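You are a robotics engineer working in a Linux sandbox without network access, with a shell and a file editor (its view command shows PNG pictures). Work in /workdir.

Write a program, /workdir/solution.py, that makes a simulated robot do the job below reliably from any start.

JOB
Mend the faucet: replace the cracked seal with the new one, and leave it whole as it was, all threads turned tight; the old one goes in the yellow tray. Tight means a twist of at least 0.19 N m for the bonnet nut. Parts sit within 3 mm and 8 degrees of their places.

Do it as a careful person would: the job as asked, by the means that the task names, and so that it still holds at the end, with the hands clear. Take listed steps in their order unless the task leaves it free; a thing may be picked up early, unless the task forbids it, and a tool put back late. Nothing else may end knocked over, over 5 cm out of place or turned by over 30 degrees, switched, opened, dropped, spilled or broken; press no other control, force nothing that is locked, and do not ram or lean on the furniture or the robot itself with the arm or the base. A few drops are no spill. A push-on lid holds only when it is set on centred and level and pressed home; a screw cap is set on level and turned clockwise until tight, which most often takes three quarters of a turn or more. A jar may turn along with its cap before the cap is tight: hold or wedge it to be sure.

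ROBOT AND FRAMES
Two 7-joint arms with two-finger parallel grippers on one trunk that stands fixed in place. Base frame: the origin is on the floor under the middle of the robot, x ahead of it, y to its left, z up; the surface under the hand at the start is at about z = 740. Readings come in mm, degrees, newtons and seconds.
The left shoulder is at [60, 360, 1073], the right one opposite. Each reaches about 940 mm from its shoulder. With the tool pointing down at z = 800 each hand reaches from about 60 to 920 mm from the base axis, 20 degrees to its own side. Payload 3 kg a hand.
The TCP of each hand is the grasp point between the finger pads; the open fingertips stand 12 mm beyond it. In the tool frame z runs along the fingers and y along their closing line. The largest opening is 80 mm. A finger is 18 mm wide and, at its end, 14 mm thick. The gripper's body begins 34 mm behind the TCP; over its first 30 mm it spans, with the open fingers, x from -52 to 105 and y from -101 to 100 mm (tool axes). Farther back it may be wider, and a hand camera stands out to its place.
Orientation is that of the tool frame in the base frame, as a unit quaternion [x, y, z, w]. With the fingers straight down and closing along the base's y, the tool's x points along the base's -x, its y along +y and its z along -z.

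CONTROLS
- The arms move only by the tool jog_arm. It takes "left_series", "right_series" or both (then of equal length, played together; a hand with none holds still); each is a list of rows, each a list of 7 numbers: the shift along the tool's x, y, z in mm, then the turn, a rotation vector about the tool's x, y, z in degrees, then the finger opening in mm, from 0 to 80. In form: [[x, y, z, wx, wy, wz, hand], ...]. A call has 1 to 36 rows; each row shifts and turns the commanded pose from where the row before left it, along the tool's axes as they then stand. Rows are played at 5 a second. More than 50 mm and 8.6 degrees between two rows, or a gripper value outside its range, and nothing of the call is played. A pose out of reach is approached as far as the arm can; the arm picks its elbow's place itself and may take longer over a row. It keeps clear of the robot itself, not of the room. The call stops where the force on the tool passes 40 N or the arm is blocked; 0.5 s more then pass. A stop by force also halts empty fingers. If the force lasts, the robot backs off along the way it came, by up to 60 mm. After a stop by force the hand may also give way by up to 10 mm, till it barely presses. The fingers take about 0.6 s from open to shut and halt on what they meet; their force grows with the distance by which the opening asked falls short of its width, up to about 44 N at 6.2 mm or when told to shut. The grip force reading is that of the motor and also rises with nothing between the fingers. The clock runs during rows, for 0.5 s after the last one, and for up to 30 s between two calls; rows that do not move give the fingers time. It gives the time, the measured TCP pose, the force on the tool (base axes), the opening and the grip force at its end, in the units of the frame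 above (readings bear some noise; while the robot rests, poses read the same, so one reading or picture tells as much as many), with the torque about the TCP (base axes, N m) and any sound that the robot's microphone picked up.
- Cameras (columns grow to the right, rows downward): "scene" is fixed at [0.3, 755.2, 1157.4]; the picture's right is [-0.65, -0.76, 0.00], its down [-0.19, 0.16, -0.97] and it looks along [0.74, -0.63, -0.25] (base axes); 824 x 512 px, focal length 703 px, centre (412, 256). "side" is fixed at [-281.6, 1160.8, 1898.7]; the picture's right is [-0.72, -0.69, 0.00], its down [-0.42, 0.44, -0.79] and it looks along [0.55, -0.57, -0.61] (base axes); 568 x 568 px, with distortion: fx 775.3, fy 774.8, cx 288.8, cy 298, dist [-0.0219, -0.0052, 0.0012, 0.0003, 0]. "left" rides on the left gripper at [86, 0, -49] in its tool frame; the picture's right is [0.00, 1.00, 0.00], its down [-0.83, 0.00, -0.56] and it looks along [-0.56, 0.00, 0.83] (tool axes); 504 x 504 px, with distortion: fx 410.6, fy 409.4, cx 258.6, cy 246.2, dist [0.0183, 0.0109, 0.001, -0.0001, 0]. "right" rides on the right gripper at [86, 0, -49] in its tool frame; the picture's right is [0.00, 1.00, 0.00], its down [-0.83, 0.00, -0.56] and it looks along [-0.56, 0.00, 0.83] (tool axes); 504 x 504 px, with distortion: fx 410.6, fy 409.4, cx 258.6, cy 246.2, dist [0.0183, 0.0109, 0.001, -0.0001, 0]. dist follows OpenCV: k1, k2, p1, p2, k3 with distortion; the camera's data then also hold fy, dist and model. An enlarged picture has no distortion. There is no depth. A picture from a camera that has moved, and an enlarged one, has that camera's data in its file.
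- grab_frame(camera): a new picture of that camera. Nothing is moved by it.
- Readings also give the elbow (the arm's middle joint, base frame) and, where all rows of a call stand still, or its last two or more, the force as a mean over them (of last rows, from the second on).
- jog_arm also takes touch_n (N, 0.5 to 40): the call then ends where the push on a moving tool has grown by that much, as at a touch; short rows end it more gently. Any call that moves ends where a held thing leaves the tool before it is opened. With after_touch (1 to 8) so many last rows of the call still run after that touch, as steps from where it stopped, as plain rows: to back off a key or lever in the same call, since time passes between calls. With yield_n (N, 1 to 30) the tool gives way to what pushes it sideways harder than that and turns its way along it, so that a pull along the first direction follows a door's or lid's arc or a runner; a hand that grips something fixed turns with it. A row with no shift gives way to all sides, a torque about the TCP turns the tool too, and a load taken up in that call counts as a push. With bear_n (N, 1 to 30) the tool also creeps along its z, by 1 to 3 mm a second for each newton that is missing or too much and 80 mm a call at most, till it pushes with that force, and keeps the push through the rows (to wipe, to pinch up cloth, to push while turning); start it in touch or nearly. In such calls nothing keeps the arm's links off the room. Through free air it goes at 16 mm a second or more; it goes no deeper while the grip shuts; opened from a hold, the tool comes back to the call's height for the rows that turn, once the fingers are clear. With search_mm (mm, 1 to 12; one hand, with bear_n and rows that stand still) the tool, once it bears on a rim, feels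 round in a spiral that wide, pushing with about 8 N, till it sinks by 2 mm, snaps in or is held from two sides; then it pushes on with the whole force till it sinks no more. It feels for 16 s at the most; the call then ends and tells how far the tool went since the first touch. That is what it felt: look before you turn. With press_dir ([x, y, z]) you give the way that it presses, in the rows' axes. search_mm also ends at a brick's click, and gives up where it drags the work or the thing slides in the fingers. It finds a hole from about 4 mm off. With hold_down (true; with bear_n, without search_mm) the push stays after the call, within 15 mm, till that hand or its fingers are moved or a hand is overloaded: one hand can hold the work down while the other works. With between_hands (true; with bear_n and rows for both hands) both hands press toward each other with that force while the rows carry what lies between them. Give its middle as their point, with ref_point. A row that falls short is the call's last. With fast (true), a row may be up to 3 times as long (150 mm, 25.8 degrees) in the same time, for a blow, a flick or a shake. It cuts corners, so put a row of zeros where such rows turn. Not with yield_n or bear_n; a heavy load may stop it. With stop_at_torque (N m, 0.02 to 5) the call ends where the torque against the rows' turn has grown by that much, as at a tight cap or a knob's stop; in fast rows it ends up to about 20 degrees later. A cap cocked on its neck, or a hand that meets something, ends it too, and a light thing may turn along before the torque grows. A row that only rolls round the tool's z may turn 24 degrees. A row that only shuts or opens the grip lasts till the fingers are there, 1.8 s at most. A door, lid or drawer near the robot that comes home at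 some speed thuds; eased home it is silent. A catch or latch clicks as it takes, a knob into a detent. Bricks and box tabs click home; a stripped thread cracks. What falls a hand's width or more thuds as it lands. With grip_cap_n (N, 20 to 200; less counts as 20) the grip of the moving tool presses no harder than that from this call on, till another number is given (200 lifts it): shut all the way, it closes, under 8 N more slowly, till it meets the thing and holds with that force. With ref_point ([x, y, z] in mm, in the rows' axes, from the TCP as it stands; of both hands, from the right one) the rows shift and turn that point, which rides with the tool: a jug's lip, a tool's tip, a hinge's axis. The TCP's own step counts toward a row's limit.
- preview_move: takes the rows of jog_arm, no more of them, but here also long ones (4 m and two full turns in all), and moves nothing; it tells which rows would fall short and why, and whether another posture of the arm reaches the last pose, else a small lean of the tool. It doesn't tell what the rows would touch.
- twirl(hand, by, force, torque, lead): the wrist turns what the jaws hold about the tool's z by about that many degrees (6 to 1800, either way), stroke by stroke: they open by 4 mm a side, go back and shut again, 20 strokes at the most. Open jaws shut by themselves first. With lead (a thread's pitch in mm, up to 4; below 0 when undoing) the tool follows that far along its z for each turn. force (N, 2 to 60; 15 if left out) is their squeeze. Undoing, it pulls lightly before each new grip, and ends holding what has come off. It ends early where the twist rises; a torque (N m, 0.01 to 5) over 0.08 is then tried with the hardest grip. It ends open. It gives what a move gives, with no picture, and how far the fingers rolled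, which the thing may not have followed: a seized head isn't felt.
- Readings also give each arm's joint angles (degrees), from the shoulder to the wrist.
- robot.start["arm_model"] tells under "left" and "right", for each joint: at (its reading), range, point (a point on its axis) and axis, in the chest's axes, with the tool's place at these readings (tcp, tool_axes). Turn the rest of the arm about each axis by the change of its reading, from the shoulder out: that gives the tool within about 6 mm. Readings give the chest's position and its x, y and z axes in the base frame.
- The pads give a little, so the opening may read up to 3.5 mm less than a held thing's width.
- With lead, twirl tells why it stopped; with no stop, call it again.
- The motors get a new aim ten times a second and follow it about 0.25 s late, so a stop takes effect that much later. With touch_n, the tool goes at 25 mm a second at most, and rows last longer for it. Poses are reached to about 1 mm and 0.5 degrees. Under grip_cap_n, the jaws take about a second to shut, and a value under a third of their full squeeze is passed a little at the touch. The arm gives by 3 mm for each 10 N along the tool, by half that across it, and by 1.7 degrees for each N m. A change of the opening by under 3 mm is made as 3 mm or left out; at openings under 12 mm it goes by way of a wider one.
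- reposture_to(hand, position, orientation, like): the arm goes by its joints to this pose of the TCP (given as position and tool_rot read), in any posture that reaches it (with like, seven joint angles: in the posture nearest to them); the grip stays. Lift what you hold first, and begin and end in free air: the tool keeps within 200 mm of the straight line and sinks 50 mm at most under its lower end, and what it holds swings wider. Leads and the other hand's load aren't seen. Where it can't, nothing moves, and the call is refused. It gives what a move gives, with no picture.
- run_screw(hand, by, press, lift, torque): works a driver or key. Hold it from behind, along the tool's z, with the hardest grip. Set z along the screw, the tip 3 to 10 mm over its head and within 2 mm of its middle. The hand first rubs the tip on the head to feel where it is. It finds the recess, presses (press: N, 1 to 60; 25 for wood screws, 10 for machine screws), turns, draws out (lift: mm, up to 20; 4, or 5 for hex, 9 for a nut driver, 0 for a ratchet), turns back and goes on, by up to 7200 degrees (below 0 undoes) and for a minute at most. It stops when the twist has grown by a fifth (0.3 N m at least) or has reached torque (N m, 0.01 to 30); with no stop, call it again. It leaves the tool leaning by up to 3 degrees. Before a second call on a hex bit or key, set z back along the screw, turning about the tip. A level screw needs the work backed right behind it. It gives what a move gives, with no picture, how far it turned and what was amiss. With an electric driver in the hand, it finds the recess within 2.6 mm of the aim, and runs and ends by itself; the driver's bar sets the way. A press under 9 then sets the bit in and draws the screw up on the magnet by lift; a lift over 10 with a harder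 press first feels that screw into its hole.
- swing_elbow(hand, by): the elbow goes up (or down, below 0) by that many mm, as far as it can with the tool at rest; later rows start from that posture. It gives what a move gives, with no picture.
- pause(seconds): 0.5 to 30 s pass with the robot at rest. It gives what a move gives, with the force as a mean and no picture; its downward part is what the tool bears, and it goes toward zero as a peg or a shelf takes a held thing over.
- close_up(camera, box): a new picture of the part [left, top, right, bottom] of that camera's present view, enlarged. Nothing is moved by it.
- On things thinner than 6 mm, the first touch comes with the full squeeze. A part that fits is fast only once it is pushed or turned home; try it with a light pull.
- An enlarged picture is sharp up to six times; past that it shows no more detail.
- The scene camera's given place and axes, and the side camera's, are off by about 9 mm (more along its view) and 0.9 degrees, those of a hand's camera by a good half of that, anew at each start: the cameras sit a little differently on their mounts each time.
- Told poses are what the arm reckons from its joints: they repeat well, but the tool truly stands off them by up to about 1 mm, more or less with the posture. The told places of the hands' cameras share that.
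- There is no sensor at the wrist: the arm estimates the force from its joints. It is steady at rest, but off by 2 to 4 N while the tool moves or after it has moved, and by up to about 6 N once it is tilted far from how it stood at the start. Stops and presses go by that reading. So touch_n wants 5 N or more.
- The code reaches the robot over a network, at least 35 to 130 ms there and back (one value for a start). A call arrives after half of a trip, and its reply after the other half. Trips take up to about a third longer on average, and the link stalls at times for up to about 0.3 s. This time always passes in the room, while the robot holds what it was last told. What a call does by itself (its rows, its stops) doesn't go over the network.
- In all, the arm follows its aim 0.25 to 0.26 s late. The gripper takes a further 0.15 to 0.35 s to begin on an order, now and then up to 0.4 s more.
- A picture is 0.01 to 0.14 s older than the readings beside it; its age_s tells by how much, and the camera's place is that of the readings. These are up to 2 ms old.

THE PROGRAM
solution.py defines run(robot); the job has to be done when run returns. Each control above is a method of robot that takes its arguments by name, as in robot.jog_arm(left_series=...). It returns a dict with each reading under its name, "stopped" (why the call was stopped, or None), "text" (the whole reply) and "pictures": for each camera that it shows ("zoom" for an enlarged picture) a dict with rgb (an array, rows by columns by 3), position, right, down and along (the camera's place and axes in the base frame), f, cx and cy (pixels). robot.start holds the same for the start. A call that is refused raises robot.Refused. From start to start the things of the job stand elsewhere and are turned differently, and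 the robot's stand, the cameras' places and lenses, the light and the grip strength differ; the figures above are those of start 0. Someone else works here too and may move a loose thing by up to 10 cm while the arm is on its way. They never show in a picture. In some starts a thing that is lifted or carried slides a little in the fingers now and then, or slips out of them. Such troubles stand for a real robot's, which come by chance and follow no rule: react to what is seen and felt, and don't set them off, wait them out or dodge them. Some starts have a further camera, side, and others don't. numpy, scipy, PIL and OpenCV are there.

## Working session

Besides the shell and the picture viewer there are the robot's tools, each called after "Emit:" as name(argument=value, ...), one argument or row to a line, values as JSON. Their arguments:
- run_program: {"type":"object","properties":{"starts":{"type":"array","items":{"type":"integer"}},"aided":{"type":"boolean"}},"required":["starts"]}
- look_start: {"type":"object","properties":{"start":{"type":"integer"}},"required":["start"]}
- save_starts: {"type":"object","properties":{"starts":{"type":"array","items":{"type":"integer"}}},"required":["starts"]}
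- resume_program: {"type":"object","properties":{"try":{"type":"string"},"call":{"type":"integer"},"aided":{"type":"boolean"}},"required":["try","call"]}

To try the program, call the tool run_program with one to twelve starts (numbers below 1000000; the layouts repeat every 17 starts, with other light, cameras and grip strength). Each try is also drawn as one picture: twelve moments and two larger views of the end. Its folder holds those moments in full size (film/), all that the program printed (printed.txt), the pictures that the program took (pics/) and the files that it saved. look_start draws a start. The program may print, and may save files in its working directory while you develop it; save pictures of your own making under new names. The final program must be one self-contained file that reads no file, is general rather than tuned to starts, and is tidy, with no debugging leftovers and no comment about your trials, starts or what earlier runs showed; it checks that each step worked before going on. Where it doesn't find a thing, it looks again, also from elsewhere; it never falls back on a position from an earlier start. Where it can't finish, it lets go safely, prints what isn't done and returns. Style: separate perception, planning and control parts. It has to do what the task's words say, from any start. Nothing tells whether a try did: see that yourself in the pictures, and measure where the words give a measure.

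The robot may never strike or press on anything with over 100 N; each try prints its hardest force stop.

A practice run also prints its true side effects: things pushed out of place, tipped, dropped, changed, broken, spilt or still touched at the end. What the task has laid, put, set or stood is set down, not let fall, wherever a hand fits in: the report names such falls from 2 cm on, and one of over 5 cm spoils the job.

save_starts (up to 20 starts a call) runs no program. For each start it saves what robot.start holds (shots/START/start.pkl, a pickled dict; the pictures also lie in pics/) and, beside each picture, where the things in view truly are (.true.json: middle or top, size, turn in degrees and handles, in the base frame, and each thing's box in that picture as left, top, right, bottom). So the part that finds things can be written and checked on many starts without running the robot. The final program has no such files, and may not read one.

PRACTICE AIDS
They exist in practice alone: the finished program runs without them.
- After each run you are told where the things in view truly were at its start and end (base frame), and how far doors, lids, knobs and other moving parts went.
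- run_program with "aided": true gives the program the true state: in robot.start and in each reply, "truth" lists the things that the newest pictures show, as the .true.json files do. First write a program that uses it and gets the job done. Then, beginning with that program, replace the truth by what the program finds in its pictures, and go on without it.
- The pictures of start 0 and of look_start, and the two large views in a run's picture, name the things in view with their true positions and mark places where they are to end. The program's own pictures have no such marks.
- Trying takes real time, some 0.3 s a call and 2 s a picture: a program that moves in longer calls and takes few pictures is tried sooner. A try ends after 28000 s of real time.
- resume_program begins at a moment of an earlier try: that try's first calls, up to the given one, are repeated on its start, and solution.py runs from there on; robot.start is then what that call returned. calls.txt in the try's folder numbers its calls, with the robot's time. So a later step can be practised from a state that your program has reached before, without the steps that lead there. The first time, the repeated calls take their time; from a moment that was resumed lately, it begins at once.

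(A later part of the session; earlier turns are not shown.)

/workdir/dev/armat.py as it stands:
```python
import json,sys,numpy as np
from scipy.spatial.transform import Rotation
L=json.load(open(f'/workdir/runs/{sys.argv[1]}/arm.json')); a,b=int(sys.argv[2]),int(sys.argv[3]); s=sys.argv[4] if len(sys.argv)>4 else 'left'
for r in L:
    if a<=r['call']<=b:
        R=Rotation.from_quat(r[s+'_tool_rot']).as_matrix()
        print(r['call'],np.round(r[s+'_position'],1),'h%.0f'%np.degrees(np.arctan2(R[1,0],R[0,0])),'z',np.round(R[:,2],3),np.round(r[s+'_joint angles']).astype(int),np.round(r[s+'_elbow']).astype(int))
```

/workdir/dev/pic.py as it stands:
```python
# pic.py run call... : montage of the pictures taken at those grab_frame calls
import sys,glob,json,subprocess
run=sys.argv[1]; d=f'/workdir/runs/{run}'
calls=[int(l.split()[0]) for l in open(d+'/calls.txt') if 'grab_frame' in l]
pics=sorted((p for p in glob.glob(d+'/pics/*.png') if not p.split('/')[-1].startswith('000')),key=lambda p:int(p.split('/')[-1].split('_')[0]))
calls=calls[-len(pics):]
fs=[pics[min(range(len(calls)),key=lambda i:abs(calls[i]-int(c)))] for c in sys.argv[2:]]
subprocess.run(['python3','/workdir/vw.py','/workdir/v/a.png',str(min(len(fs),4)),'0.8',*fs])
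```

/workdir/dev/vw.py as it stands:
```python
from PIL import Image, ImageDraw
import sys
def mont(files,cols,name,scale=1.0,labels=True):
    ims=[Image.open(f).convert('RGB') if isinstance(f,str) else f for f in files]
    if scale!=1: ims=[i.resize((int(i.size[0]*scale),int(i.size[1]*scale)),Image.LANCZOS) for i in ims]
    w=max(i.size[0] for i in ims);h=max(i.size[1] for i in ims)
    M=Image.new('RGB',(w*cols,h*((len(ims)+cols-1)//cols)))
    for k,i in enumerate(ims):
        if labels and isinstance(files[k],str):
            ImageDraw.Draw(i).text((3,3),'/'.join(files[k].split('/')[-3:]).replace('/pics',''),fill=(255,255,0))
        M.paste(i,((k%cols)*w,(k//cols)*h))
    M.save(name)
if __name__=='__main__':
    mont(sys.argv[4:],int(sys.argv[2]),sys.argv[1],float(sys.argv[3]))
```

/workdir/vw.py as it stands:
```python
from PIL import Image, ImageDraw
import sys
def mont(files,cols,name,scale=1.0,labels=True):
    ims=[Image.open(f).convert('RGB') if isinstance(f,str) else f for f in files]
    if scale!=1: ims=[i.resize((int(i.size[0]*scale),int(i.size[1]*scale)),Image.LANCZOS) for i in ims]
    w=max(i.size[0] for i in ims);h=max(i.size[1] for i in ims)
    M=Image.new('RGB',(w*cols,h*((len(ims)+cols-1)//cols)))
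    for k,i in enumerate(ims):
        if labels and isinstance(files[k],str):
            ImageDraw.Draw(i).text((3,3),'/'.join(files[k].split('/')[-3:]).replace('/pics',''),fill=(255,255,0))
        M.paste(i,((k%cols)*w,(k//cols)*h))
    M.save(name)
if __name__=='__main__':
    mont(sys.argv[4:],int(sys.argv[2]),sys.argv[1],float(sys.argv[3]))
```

```bash
cd /workdir && python3 dev/pic.py 088_start307 49 56 69; python3 dev/armat.py 088_start307 50 58 right; sed -n 165,180p runs/088_start307/calls.txt; grep -B3 -A2 'right hand): the held thing left' runs/0[78]*/printed.txt | grep -E 'feel r|STOPPED|Trying' | cut -c6-140 | tail -60
```

```text
50 [829.7  -5.7 780.4] h70 z [ 0.248  0.678 -0.692] [15 73 12 55 49 33 88] [ 370 -259 1089]
51 [838.7  17.6 755.6] h70 z [ 0.248  0.678 -0.692] [19 85 10 36 45 37 96] [ 360 -243 1018]
52 [838.8  17.5 755.7] h70 z [ 0.251  0.673 -0.696] [19 85 10 36 45 37 96] [ 360 -243 1019]
53 [838.8  17.5 755.8] h70 z [ 0.251  0.673 -0.696] [19 85 10 36 45 37 96] [ 360 -243 1019]
54 [838.8  17.5 755.8] h70 z [ 0.251  0.673 -0.696] [19 85 10 36 45 37 96] [ 360 -243 1019]
55 [838.5  17.6 771.6] h70 z [ 0.251  0.673 -0.696] [18 81 10 42 46 36 95] [ 364 -244 1043]
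57 [693.9 -86.8 833.1] h173 z [ 0.14   0.462 -0.876] [  0  41  23 106  26  21  -1] [ 324 -325 1263]
58 [694.  -86.7 833.5] h173 z [ 0.138  0.462 -0.876] [  1  41  23 106  26  21  -1] [ 323 -325 1263]
165 636.6 s jog_arm
166 636.6 s grab_frame
167 639.8 s jog_arm
168 642.0 s jog_arm
169 643.5 s jog_arm
170 644.7 s jog_arm
171 646.3 s jog_arm
172 648.9 s jog_arm
173 649.0 s grab_frame
174 655.0 s jog_arm
175 656.4 s jog_arm
176 657.2 s jog_arm
177 658.6 s jog_arm
178 660.4 s jog_arm
179 664.0 s jog_arm
180 665.2 s reposture_to
074_start124/printed.txt-  132 feel r (0.6 -0.3 -15.6)>(0.9 0.0 0.6) h270 l0 w32.7
074_start124/printed.txt:   STOPPED 134 stopped in row 18 (right hand): the held thing left the tool; the comm
074_start124/printed.txt-Trying again: the part slipped out of the fingers
078_start152/printed.txt-  292 feel r (0.2 0.2 -16.0)>(0.6 0.3 0.7) h301 l45 w40.0
078_start152/printed.txt:   STOPPED 294 stopped in row 15 (right hand): the held thing left the tool; the comm
078_start152/printed.txt-Trying again: the part slipped out of the fingers
082_start154/printed.txt-  168 feel r (-8.4 -24.5 24.7)>(0.2 -0.6 0.4) h70 l46 w56.0
082_start154/printed.txt:   STOPPED 169 stopped in row 2 (right hand): the held thing left the tool; the comma
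082_start154/printed.txt-  172 feel r (0.0 0.0 -15.9)>(-0.1 0.1 -0.6) h70 l46 w32.8
082_start162/printed.txt-  150 feel r (-0.9 0.6 34.8)>(0.2 0.0 0.1) h90 l0 w55.9
082_start162/printed.txt:   STOPPED 151 stopped in row 2 (right hand): the held thing left the tool; the comma
082_start162/printed.txt-  154 feel r (0.0 0.0 -16.0)>(-0.1 0.1 0.1) h90 l0 w32.2
085_start177/printed.txt-  150 feel r (-0.2 -0.5 34.8)>(-0.0 -0.3 0.2) h90 l0 w56.0
085_start177/printed.txt:   STOPPED 151 stopped in row 2 (right hand): the held thing left the tool; the comma
085_start177/printed.txt-  154 feel r (0.0 0.0 -16.0)>(-0.5 -0.4 0.4) h90 l0 w32.2
085_start182/printed.txt-  126 feel r (0.8 0.2 35.4)>(0.1 0.2 0.0) h90 l0 w56.0
085_start182/printed.txt:   STOPPED 127 stopped in row 2 (right hand): the held thing left the tool; the comma
085_start182/printed.txt-  130 feel r (0.0 -0.1 -16.0)>(0.2 -0.2 0.7) h90 l0 w32.8
085_start188/printed.txt-  329 feel r (-0.2 0.1 35.6)>(0.0 -0.1 -0.9) h323 l0 w80.0
085_start188/printed.txt-  331 feel r (0.2 -0.3 -16.7)>(0.1 0.4 -0.6) h323 l0 w54.8
085_start188/printed.txt:   STOPPED 333 stopped in row 18 (right hand): the held thing left the tool; the comm
085_start188/printed.txt-Trying again: the part slipped out of the fingers
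088_start307/printed.txt-  51 feel r (-9.2 -23.5 24.2)>(-0.2 -0.2 -0.6) h70 l46 w56.0
088_start307/printed.txt:   STOPPED 52 stopped in row 2 (right hand): the held thing left the tool; the comma
088_start307/printed.txt-  55 feel r (0.0 0.0 -15.9)>(-0.3 0.1 -0.1) h70 l46 w32.3
088_start307/printed.txt:   STOPPED 57 stopped in row 23 (right hand): the held thing left the tool; the comm
088_start307/printed.txt-Trying again: the part slipped out of the fingers
```

View /workdir/v/a.png

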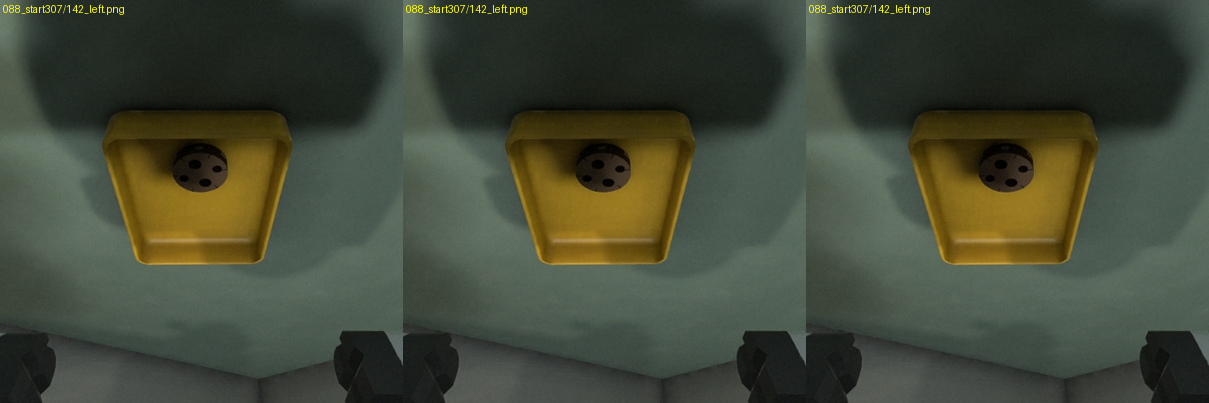

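```bash
cd /workdir; ls; ls dev src; cat src/*.py | awk 'length>120'; wc -l src/*.py; cat dev/build.sh; diff -r /tmp/src_before_stones src
```

```text
__pycache__
dev
pics
runs
shots
solution.py
src
start0
v
vw.py
dev:
armat.py
build.sh
data.py
dims.json
dims.py
drops.py
ed.py
final_v2.py
hk.sh
hooktest.py
joint.py
last.sh
lib.py
mk.sh
mounts.pkl
mounts36.pkl
ortho.py
pic.py
plib.py
pr.sh
resume.sh
scores.py
spy.py
stats_task.py
stress.py
sum.sh
t_106.py
t_arm.py
t_bend.py
t_c.py
t_cal.py
t_cal2.py
t_cls.py
t_col.py
t_col2.py
t_cov.py
t_drag.py
t_edge.py
t_elbow.py
t_elbow2.py
t_grid.py
t_h.py
t_h2.py
t_h3.py
t_h4.py
t_h5.py
t_h6.py
t_h7.py
t_id.py
t_l.py
t_l1.py
t_l1b.py
t_l1c.py
t_l1d.py
t_l1e.py
t_l1f.py
t_l1g.py
t_l1h.py
t_leaf.py
t_leaf2.py
t_leaf3.py
t_leaf4.py
t_map.py
t_map2.py
t_map3.py
t_p.py
t_p2.py
t_p3.py
t_p4.py
t_p5.py
t_p6.py
t_p7.py
t_p8.py
t_p9.py
t_park.py
t_path.py
t_ready.py
t_resc2.py
t_resc3.py
t_rescue.py
t_roll.py
t_roll2.py
t_room.py
t_s.py
t_search.py
t_shift.py
t_stack.py
t_tray.py
t_tray2.py
t_twist.py
t_why.py
tries.py
vw.py
wrap.py
x.sh
x_back.py
x_drag.py
x_drag2.py
x_hose.py
x_l1.py
x_search.py
x_tip.py
x_wiggle.py
xlib.py

src:
10_geometry.py
15_shapes.py
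20_things.py
30_perception.py
40_planning.py
50_control.py
60_skills.py
70_job.py
  111 src/10_geometry.py
  105 src/15_shapes.py
  241 src/20_things.py
  349 src/30_perception.py
  342 src/40_planning.py
  157 src/50_control.py
  274 src/60_skills.py
  244 src/70_job.py
 1823 total
#!/bin/bash
# build.sh [dev|final] [extra file]
cd /workdir
if [ "$1" = final ]; then cat src/*.py > solution.py; else cat src/*.py dev/wrap.py $2 > solution.py; fi
python3 -m py_compile solution.py && wc -l solution.py
diff -r /tmp/src_before_stones/40_planning.py src/40_planning.py
224,225c224,225
<         """Short shifts over the table that bring a hemmed-in part toward where one of the takers can grasp it:
<         first those that may end a little off, then one away from the faucet's stand, then the others."""
---
>         """Groups of short shifts over the table for a hemmed-in part. First come those that bring it to where one
>         of the takers can grasp it, then steps toward the roomiest such place, or away from the faucet's stand."""
232a233,235
>         def cut(shift, run):
>             return unit(shift) * min(np.linalg.norm(shift), run)
> 
235,236c238,240
<         ranked = [(sum(map(helps, shift + square(4, 2))), shift)
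<                   for shift in islice(filter(helps, filter(open_way, shifts)), 12)]
---
>         good = sorted(islice(filter(helps, filter(open_way, shifts)), 12),
>                       key=lambda shift: -sum(map(helps, shift + square(4, 2))))
>         yield [cut(shift, 42) for shift in good]
238,240c242,244
<         if np.linalg.norm(away) < 137 and open_way(unit(away) * 145 - away):
<             ranked.append((2.5, unit(away) * 145 - away))
<         return [unit(shift) * min(np.linalg.norm(shift), 42) for _, shift in sorted(ranked, key=lambda item: -item[0])]
---
>         goals = good[:1] + [unit(away) * 145 - away] * int(np.linalg.norm(away) < 137)
>         steps = (turn(UP * aside) @ cut(goal, run) for goal, aside, run in product(goals, fanned(15)[:7], (42, 28, 14)))
>         yield from ([step] for step in filter(open_way, steps))
diff -r /tmp/src_before_stones/60_skills.py src/60_skills.py
217,218c217,219
<         shifts = [] if part.fitted else self.left.plan.slides(part, [arm.plan for arm in self.arms])
<         for dip, shift, askew, arm in product((0, 3), shifts, (0, 10, -10), self.arms):
---
>         groups = [] if part.fitted else self.left.plan.slides(part, [arm.plan for arm in self.arms])
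>         ways = (way for shifts in groups for way in product((0, 3), shifts, (0, 10, -10), self.arms))
>         for dip, shift, askew, arm in ways:
```

```bash
cd /workdir; cat src/10_geometry.py src/15_shapes.py src/20_things.py
```

```text
"""Mends the faucet: takes it apart, lays the cracked seal in the tray, and builds it up again on the new seal.

Perception fits models of the things to the hand cameras' pictures. Planning picks viewpoints, grasps, places
and ways that keep clear of all that was seen. Control moves the arms, and the job checks every step by sight
or by feel, and tries it again from what it then finds if it went wrong.
"""
from collections import Counter
from contextlib import suppress
from functools import cache, partial
from itertools import chain, cycle, islice, product

import cv2
import numpy as np
from scipy.optimize import least_squares
from scipy.spatial import ConvexHull
from scipy.spatial.transform import Rotation

# ------------------------------------------------------------------ geometry
# Lengths are in mm, angles in degrees, forces in N; places are in the base frame.

TABLE = 740.0
UP = np.array([0.0, 0.0, 1.0])
FLIP = np.diag([1.0, -1.0, -1.0])


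def turn(vector):
    """The rotation matrix of a rotation vector."""
    return Rotation.from_rotvec(vector, degrees=True).as_matrix()


def turn_vector(matrix):
    return Rotation.from_matrix(matrix).as_rotvec(degrees=True)


def unit(vector):
    return vector / np.maximum(np.linalg.norm(vector, axis=-1, keepdims=True), 1e-9)


def wrap(angle, period=360.0):
    return (angle + period / 2) % period - period / 2


def bearing(vector):
    return np.degrees(np.arctan2(vector[1], vector[0]))


def within(point, bounds):
    """Whether a point lies between the lowest and the highest x and y."""
    return ((bounds[0] < point[:2]) & (point[:2] < bounds[1])).all()


def swing(a, b):
    """The shortest turn that takes the unit vector a to b, as a rotation vector."""
    axis = np.cross(a, b)
    return unit(axis) * np.degrees(np.arctan2(np.linalg.norm(axis), a @ b))


class Pose:
    """A place p and an orientation R."""

    def __init__(self, p=(0, 0, 0), R=np.eye(3)):
        self.p, self.R = np.array(p, float), np.array(R, float)

    def __matmul__(self, other):
        return Pose(self.carry(other.p), self.R @ other.R)

    def inverse(self):
        return Pose(-self.R.T @ self.p, self.R.T)

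    def carry(self, points):
        """Points of this frame, in the frame above."""
        return np.asarray(points) @ self.R.T + self.p

    def local(self, points):
        """Points of the frame above, in this frame."""
        return (np.asarray(points) - self.p) @ self.R

    def moved(self, shift):
        return Pose(self.p + shift, self.R)

    def raised(self, height):
        return self.moved(UP * height)

    def at_height(self, z):
        return self.raised(z - self.p[2])

    def turned(self, vector, pivot=None):
        pivot = self.p if pivot is None else pivot
        R = turn(vector)
        return Pose(pivot + R @ (self.p - pivot), R @ self.R)

    def near(self, other, distance, angle):
        return (np.linalg.norm(self.p - other.p) < distance
                and np.linalg.norm(turn_vector(self.R @ other.R.T)) < angle)

    @property
    def heading(self):
        return bearing(self.R[:, 0])

    @property
    def tilt(self):
        return np.linalg.norm(swing(UP, self.R[:, 2]))


def upright(point, heading=0.0):
    return Pose(point, turn(UP * heading))


def tool_pose(point, heading, lean=0.0):
    """Fingers down, the camera's side toward heading; a lean raises that side."""
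    return Pose(point, turn(UP * heading) @ turn([0, -lean, 0]) @ FLIP)


class Solid:
    """The convex hull of some corners, in one colour."""

    def __init__(self, corners, colour):
        self.corners, self.colour = np.array(corners, float), colour
        self.low, self.high = self.corners.min(0), self.corners.max(0)
        hull = ConvexHull(self.corners)
        self.planes = np.unique(hull.equations.round(5), axis=0)
        marks = []
        for face, neighbours in enumerate(hull.neighbors):
            for k, other in enumerate(neighbours):
                normals = hull.equations[[face, other], :3]
                if other > face and normals[0] @ normals[1] < 0.9999:
                    a, b = self.corners[np.delete(hull.simplices[face], k)]
                    length = np.linalg.norm(b - a)
                    count = int(min(length / 3 + 1, 30)) * (length > 0.3)
                    marks += [(a + (b - a) * (i + 0.5) / count, unit(b - a), *normals) for i in range(count)]
        self.marks = np.array(marks)

    def holds(self, points, margin):
        """Whether any of the points lies in it, or within the margin of it."""
        near = points[((points > self.low - margin) & (points < self.high + margin)).all(1)]
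        return len(near) > 0 and (near @ self.planes[:, :3].T + self.planes[:, 3]).max(1).min() < margin

    def hit(self, eye, rays):
        """For each ray from the eye: how far it runs to this solid, and the normal there."""
        slope = rays @ self.planes[:, :3].T
        run = -(self.planes[:, :3] @ eye + self.planes[:, 3]) / np.where(slope == 0, 1e-12, slope)
        entries = np.where(slope < 0, run, -np.inf)
        entry, leaving = entries.max(1), np.where(slope < 0, np.inf, run).min(1)
        return np.where((entry < leaving) & (entry > 0), entry, np.inf), self.planes[entries.argmax(1), :3]


def rod(a, b, width, colour, end_width=None, sides=32):
    """A round or many-sided bar from a to b; plain numbers are heights on the z axis."""
    a, b = (UP * end if np.isscalar(end) else np.array(end, float) for end in (a, b))
    angles = (np.arange(sides) + 0.5) * 2 * np.pi / sides
    rim = np.c_[np.cos(angles), np.sin(angles), 0 * angles] @ turn(swing(UP, unit(b - a))).T / 2
    return Solid([*(a + rim * width), *(b + rim * (end_width or width))], colour)


def block(xs, ys, zs, colour):
    return Solid([(x, y, z) for x in xs for y in ys for z in zs], colour)


def spot(x, y, z, width, colour=None, sides=24):
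    """A mark or the mouth of a hole on a level face."""
    return rod((x, y, z - 0.05), (x, y, z + 0.05), width, colour, sides=sides)


class Shape:
    """Solids that move as one. berth is the room to leave round them; where their own edges are too
    soft to be seen, those of a hull stand in."""

    def __init__(self, *solids, berth=0.0, hull=None):
        self.solids, self.berth = solids, berth
        self.corners = np.vstack([solid.corners for solid in solids])
        self.marks = np.vstack([solid.marks for solid in ([hull] if hull else solids)])
        self.low, self.high = self.corners.min(0), self.corners.max(0)
        self.middle = (self.low + self.high) / 2
        self.radius = np.linalg.norm(self.corners - self.middle, axis=1).max()

    def placed(self, pose):
        return [Solid(pose.carry(solid.corners), solid.colour) for solid in self.solids]

    def lowest(self, pose):
        return pose.carry(self.corners)[:, 2].min()

    def resting(self, pose, level=TABLE):
        """The pose, raised or lowered till the shape just touches that level."""
        return pose.raised(level - self.lowest(pose))

    def pierced(self, other, pose, margin):
        """Whether an edge of the other shape, at this pose in our frame, comes within the margin."""
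        corners = pose.carry(other.corners)
        if (corners.min(0) > self.high + margin).any() or (corners.max(0) < self.low - margin).any():
            return False
        points = np.vstack([corners, pose.carry(other.marks[::2, 0])])
        points = points[((points > self.low - margin) & (points < self.high + margin)).all(1)]
        return len(points) > 0 and any(solid.holds(points, margin) for solid in self.solids)

    def meets(self, pose, other, other_pose, margin):
        margin += self.berth + other.berth
        apart = np.linalg.norm(pose.carry(self.middle) - other_pose.carry(other.middle))
        if apart > self.radius + other.radius + margin:
            return False
        between = pose.inverse() @ other_pose
        return self.pierced(other, between, margin) or other.pierced(self, between.inverse(), margin)

    def hit(self, pose, eye, rays):
        """For each ray from the eye: how far it runs to the shape, the solid it meets, the normal."""
        runs, normals = zip(*(solid.hit(pose.local(eye), rays @ pose.R) for solid in self.solids))
        first, every = np.argmin(runs, axis=0), np.arange(len(rays))
        return np.array(runs)[first, every], first, np.array(normals)[first, every] @ pose.R.T

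    def edges(self, pose, eye):
        """Points on the outline and the creases that face the eye, and their directions."""
        points, directions, left, right = self.marks.transpose(1, 0, 2)
        sight = unit(pose.local(eye) - points)
        facing = np.array([(left * sight).sum(1), (right * sight).sum(1)])
        crease = (left * right).sum(1) < 0.93
        chosen = np.where(crease, facing.max(0) > 0.1, facing.prod(0) < 0)
        return points[chosen], directions[chosen]


# -------------------------------------------------------------------- things
# Each shape stands on z = 0 with its axis along z; the faucet's spout and lever point along x.

def seal(colour):
    holes = [spot(x, y, z, width) for z in (0, 9.2)
             for x, y, width in ((0, 11, 5.7), (0, -11, 5.7), (8.5, 0, 7.5), (-8.5, 0, 7.5))]
    return Shape(rod(0, 9.2, 34.1, colour), *holes)


def ring(foot):
    return [rod(foot, foot + 8.3, 34.6, "red"), spot(0, 0, foot, 22.3), spot(0, 0, foot + 8.3, 22.3)]


def stand(side):
    """Half of the faucet's stand: a leg, a foot and a hose."""
    tip, cuff = (33 * side, -145, 6.5), (30 * side, -129, 6.5)
    return [block((44.3 * side, 49.5 * side), (-44.7, 44.7), (0, 42), "navy"),
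            block((49.5 * side, 76 * side), (-44.7, 44.7), (0, 4.3), "navy"),
            rod((12 * side, -35, 12), cuff, 10, "grey", sides=20),
            rod(cuff, tip, 13, "red" if side > 0 else "blue", sides=20)]


def tray():
    """A floor and four walls that flare a little, in a hull with round corners."""
    flares = ((0, 3), (24, 0))
    walls = [Solid(upright((0, 0, 0), heading).carry([(far - inward - flare, side * (half - flare - 4), z)
                   for (z, flare), inward, side in product(flares, (0.3, 3), (1, -1))]), "brass")
             for far, half, heading in ((64, 50, 0), (50, 64, 90), (64, 50, 180), (50, 64, 270))]
    hull = Solid([(x * (55 - flare + 9 * np.cos(angle)), y * (41 - flare + 9 * np.sin(angle)), z)
                  for (z, flare), x, y, angle in product(flares, (1, -1), (1, -1), np.linspace(0, np.pi / 2, 6))], None)
    return Shape(block((-59, 59), (-45, 45), (0, 0.5), "brass"), *walls, berth=2.5, hull=hull)


SEAT = Shape(rod(97.6, 116, 39, "brass"), spot(7.7, 0, 116, 6.8), spot(-7.7, 0, 116, 6.8),
             *[rod((0, y, 116), (0, y, 130.5), 5, "brass", sides=20) for y in (11, -11)])
BODY = Shape(block((-44.3, 44.3), (-44.7, 44.7), (37, 42), "navy"), *stand(1), *stand(-1),
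             rod(42, 44.3, 62, None), rod(42, 97.6, 55, "chrome"), *SEAT.solids,
             rod((20, 0, 74), (180, 0, 104), 20.3, "chrome", sides=20),
             rod((178, 0, 68), (178, 0, 108), 22, None, sides=20))
CARTRIDGE = Shape(rod(0, 7.8, 35, None), rod(7.8, 31.4, 35, "grey"), rod(31.4, 40.8, 21.7, "grey"),
                  block((-4.4, 4.4), (-4.4, 4.4), (40.8, 69), "brass"))
RINGED_CARTRIDGE = Shape(*CARTRIDGE.solids, *ring(31.4))
NUT = Shape(rod(0, 63.7, 48.1, "brass", sides=12), rod(63.7, 65, 48.1, "brass", 46.2, sides=12),
            spot(0, 0, 65, 23.8, sides=12), spot(0, 0, 0, 41, sides=12))
SLEEVE = Shape(rod(0, 72.3, 56.1, "chrome"), rod(72.3, 78.4, 56.1, "chrome", 46.1),
               rod(78.4, 80.3, 46.1, "chrome", 21), spot(0, 0, 80.3, 20.5), spot(0, 0, 0, 51))
HANDLE = Shape(rod(0, 20.1, 39.2, "chrome"), rod(20.1, 24.2, 39.2, "chrome", 30.1),
               Solid([(x, y, top - down) for x, top in ((10, 20.9), (91.7, 35.9))
                      for y in (-8, 8) for down in (0, 5.8)], "chrome"),
               spot(0, 5, 24.2, 5.4, "red"), spot(0, -5, 24.2, 5.4, "blue"))
LEAFLET = Shape(Solid([(x + back, y, z) for x, z in ((-96, 0), (52, 265))
                       for y in (-210, 210) for back in (0, 2)], "grey"),
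                block((-94, 96), (-210, 210), (0, 2), "grey"), berth=3)

# The gripper in its tool frame; the wrist and the forearm, each along its own axis.
CAMERA = np.array([86.0, 0.0, -49.0])
FINGER = Shape(block((-9, 9), (0, 14), (-12, 12), None),
               Solid([(x, y, z) for x in (-10, 10) for y, z in ((1, -12), (15, -5), (1, -36), (27, -36))], None))
HAND = Shape(block((-21, 21), (-101, 101), (-105, -34), None), block((-53, -21), (-20, 20), (-105, -55), None),
             Solid([(x, y, z) for x, z in ((105, -56), (91, -35), (69, -50), (90, -78), (20, -115), (20, -85))
                    for y in (-14, 14)], None),
             rod(-105, -260, 90, None, sides=12))
WRIST = Shape(rod(-58, 112, 97, None, sides=16), rod(112, 131, 97, None, 72, sides=16), berth=4)
FOREARM = Shape(rod((85, 0, 0), (60, 0, 220), 84, None, sides=12), rod(190, 390, 120, None, sides=12), berth=15)


def fingers(pose, gap):
    return [(FINGER, pose @ upright((0, side * gap / 2, 0), 90 - side * 90)) for side in (1, -1)]


STANDING, LYING, INVERTED = (0, 0, 0), (0, 90, 0), (180, 0, 0)
PITCH, THREAD_LENGTH = 1.5, 6.3


class Thing:
    """Something in the room: its shape, the colour to find it by, and its pose once that is known.
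    rests are the turns that lay it in the ways it may lie; it looks alike every period degrees, and
    spread is the range of headings that it may stand at."""

    def __init__(self, name, shape, colour, period=360, rests=(STANDING,), spread=360):
        self.name, self.shape, self.colour, self.period, self.rests = name, shape, colour, period, rests
        self.shapes, self.spread = [shape], min(spread, period)
        self.pose, self.fitted, self.last_pose = None, False, None

    @property
    def middle(self):
        return (self.pose or self.last_pose).carry(self.shape.middle)

    def put(self, pose, fitted=False):
        self.pose, self.fitted, self.last_pose = pose, fitted, None

    def lose(self):
        self.pose, self.fitted, self.last_pose = None, False, self.pose or self.last_pose

    def found(self, pose, fitted=False):
        self.put(self.alike(pose, self.last_pose), fitted)

    def alike(self, pose, before):
        """Of the poses that look like this one, that which is nearest to how it stood before."""
        turned = (pose.inverse() @ before).heading
        return pose @ upright((0, 0, 0), turned - wrap(turned, self.period))

    def postures(self, rest, place, level):
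        """The poses in which it may rest in that way, with its middle over that place."""
        tipped = Pose(R=turn(rest))
        spread = self.spread if abs(tipped.R[2, 2]) > 0.9 else 360
        for heading in np.arange(0, spread, 20) - spread // 2:
            pose = tipped.turned(UP * heading)
            yield self.shape.resting(pose.moved(place - pose.carry(self.shape.middle)), level)

    def both_ways(self, pose):
        """The pose and, where it lies on its side, that with its ends swapped."""
        return [pose, pose.turned(UP * 180, pose.carry(self.shape.middle))][:1 + (abs(pose.R[2, 2]) < 0.5)]

    def spun(self, pose):
        """The pose turned about its axis in those ways that only small marks tell apart."""
        spins = np.arange(15, self.period, 15) if self.period < 360 and self.shape.radius < 60 else []
        return [pose @ upright((0, 0, 0), wrap(spin, self.period)) for spin in spins]


class Part(Thing):
    """A part of the faucet. seat is the height of its foot when fitted; it may stop leeway above that
    when it is set on, and may go back turned by steps of key degrees. grips are the heights on it where the
    fingers may take it, the usual one first. It is width wide there; on a soft part they close only to squeeze.
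    Set down with a lean of up to rights_itself degrees, it still comes to stand."""

    def __init__(self, *looks, seat, grips, width, squeeze=0.0, key=None, leeway=3, rights_itself=0):
        super().__init__(*looks)
        self.seat, self.grips, self.width, self.squeeze = Pose(UP * seat), grips, width, squeeze
        self.key, self.leeway, self.rights_itself = key or self.period, leeway, rights_itself
        self.opening = min(width + 22, 80)

    def upward(self, rest, near):
        """Its own direction that points up in that rest; where it can roll, the one nearest to near."""
        rolls = rest is LYING and self.period < 360
        return unit(near * (1, 1, 0) + (1e-6, 0, 0)) if rolls else turn(rest)[2]

    def settled(self, pose, level):
        """How it comes to rest on that level when it is let go at this pose."""
        def tip(rest):
            return swing(pose.R @ self.upward(rest, pose.R[2]), UP)

        rest = min(self.rests, key=lambda rest: np.linalg.norm(tip(rest)) - self.rights_itself * (rest is STANDING))
        return self.shape.resting(pose.turned(tip(rest), pose.carry(self.shape.middle)), level)

    def perches(self, seat):
        """The poses in which it may have stopped on its way down to the seat; a soft part may also tip."""
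        tips = product((-40, -20, 20, 40), seat.R.T[:2]) if self.squeeze else ()
        return [*(seat.raised(height) for height in (0, 5, 10, 14)),
                *(seat.raised(9).turned(axis * angle, seat.carry(UP * 13)) for angle, axis in tips)]


class Bench:
    """What is known of the table and of all that stands on it."""

    def __init__(self):
        two_ways, three_ways = (STANDING, LYING), (STANDING, LYING, INVERTED)
        on_edge = [turn_vector(turn((0, 7, 0)) @ turn((angle, 0, 0))) for angle in (90, -90)]
        on_its_back = turn_vector(turn((0, -6, 0)) @ turn(INVERTED))
        self.faucet = Thing("faucet", BODY, "navy")
        self.tray = Thing("tray", tray(), "brass", 180)
        self.leaflet = Thing("leaflet", LEAFLET, "grey", spread=80)
        self.old_seal = Part("cracked seal", seal("brown"), "brown", 180, two_ways,
                             seat=116, grips=[14], width=34, squeeze=31, rights_itself=55)
        self.new_seal = Part("new seal", seal("blue"), "blue", 180, two_ways,
                             seat=116, grips=[13.5], width=34, squeeze=32, leeway=4, rights_itself=55)
        self.cartridge = Part("cartridge", RINGED_CARTRIDGE, "brass", 90, two_ways,
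                              seat=125, grips=[38, 33, 20], width=35, key=360)
        self.ring = Part("ring", Shape(*ring(0)), "red", 1, two_ways,
                         seat=156.4, grips=[13.5], width=34.6, squeeze=32, rights_itself=55)
        self.nut = Part("nut", NUT, "brass", 30, three_ways,
                        seat=104, grips=[59, 47, 32, 18, 6], width=48, leeway=9)
        self.sleeve = Part("sleeve", SLEEVE, "grey", 1, three_ways,
                           seat=98, grips=[75.5, 62, 40, 18, 5], width=56, key=72, leeway=9)
        self.handle = Part("handle", HANDLE, "grey", 360, [STANDING, *on_edge, on_its_back],
                           seat=181, grips=[15, 0], width=39, rights_itself=30)
        self.cartridge.shapes.append(CARTRIDGE)
        self.handle.seat = Pose((-0.3, 0, 180.4), turn((0, 4, 0)))
        self.parts = [self.old_seal, self.new_seal, self.cartridge, self.ring, self.nut, self.sleeve, self.handle]
        self.things = [self.faucet, self.tray, self.leaflet, *self.parts]
        self.whole = Thing("faucet", Shape(*BODY.solids, *SLEEVE.placed(self.sleeve.seat),
                                           *HANDLE.placed(self.handle.seat)), "navy")
        self.bounds, self.walls = None, []

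    def enclose(self, bounds):
        """Notes the table's bounds; a wall may stand at each of its sides but the robot's."""
        (_, right), (far, left) = self.bounds = bounds
        spans = [((far - 20, far + 300), (right, left)),
                 ((-500, far), (right - 300, right + 10)), ((-500, far), (left - 10, left + 300))]
        self.walls = [(Shape(block(xs, ys, (TABLE, 2000), "grey"), berth=15), Pose()) for xs, ys in spans]

    def known(self, but=None):
        """The shape and pose of everything whose place is known."""
        return self.walls + [(thing.shape, thing.pose) for thing in self.things
                             if thing.pose is not None and thing is not but]

    def loose_near(self, point, distance, *others):
        """Those of the parts, and of any other things given, that lie about within that distance of a point."""
        return [thing for thing in (*others, *self.parts) if thing.pose and not thing.fitted
                and np.linalg.norm((thing.middle - point)[:2]) < distance]

    def part_ring(self, pose, fitted=False):
        """From now on the ring counts by itself, no longer as riding on the cartridge's neck."""
        self.ring.put(pose, fitted)
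        self.cartridge.shape, self.cartridge.shapes = CARTRIDGE, [CARTRIDGE]

    def lost(self):
        """The things that have to be found again; the ring is one when the cartridge is first seen without it."""
        for thing in self.things:
            if thing is self.ring and self.cartridge.shape is CARTRIDGE and RINGED_CARTRIDGE in self.cartridge.shapes:
                self.part_ring(self.cartridge.pose)
                thing.lose()
            if thing.last_pose:
                yield thing

    def seat(self, part):
        return self.faucet.pose @ part.seat

    def seat_is_open(self, part):
        """Whether the parts that go under it are fitted, and none of those that go over it."""
        if part not in self.parts:
            return False
        fitted = [other for other in self.parts if other.fitted]
        if self.cartridge.fitted and self.cartridge.shape is RINGED_CARTRIDGE:
            fitted.append(self.ring)
        return len(fitted) == max(self.parts.index(part) - 1, 0)

    def seated(self, part):
        """Whether the part was seen to be all the way down and square on its seat."""
        off = self.seat(part).inverse() @ part.pose
        askew = wrap(off.heading, part.period) if part.key > 30 else 0
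        return part.fitted and np.linalg.norm(off.p) < 2.3 and off.tilt < 5 and abs(askew) < 6

    def in_tray(self, point):
        return self.tray.pose is not None and (np.abs(self.tray.pose.local(point)) < (55, 40, 30)).all()

    def level(self, point):
        """The height of what lies under a point near the table."""
        return TABLE + 4.5 * self.in_tray(point)
```

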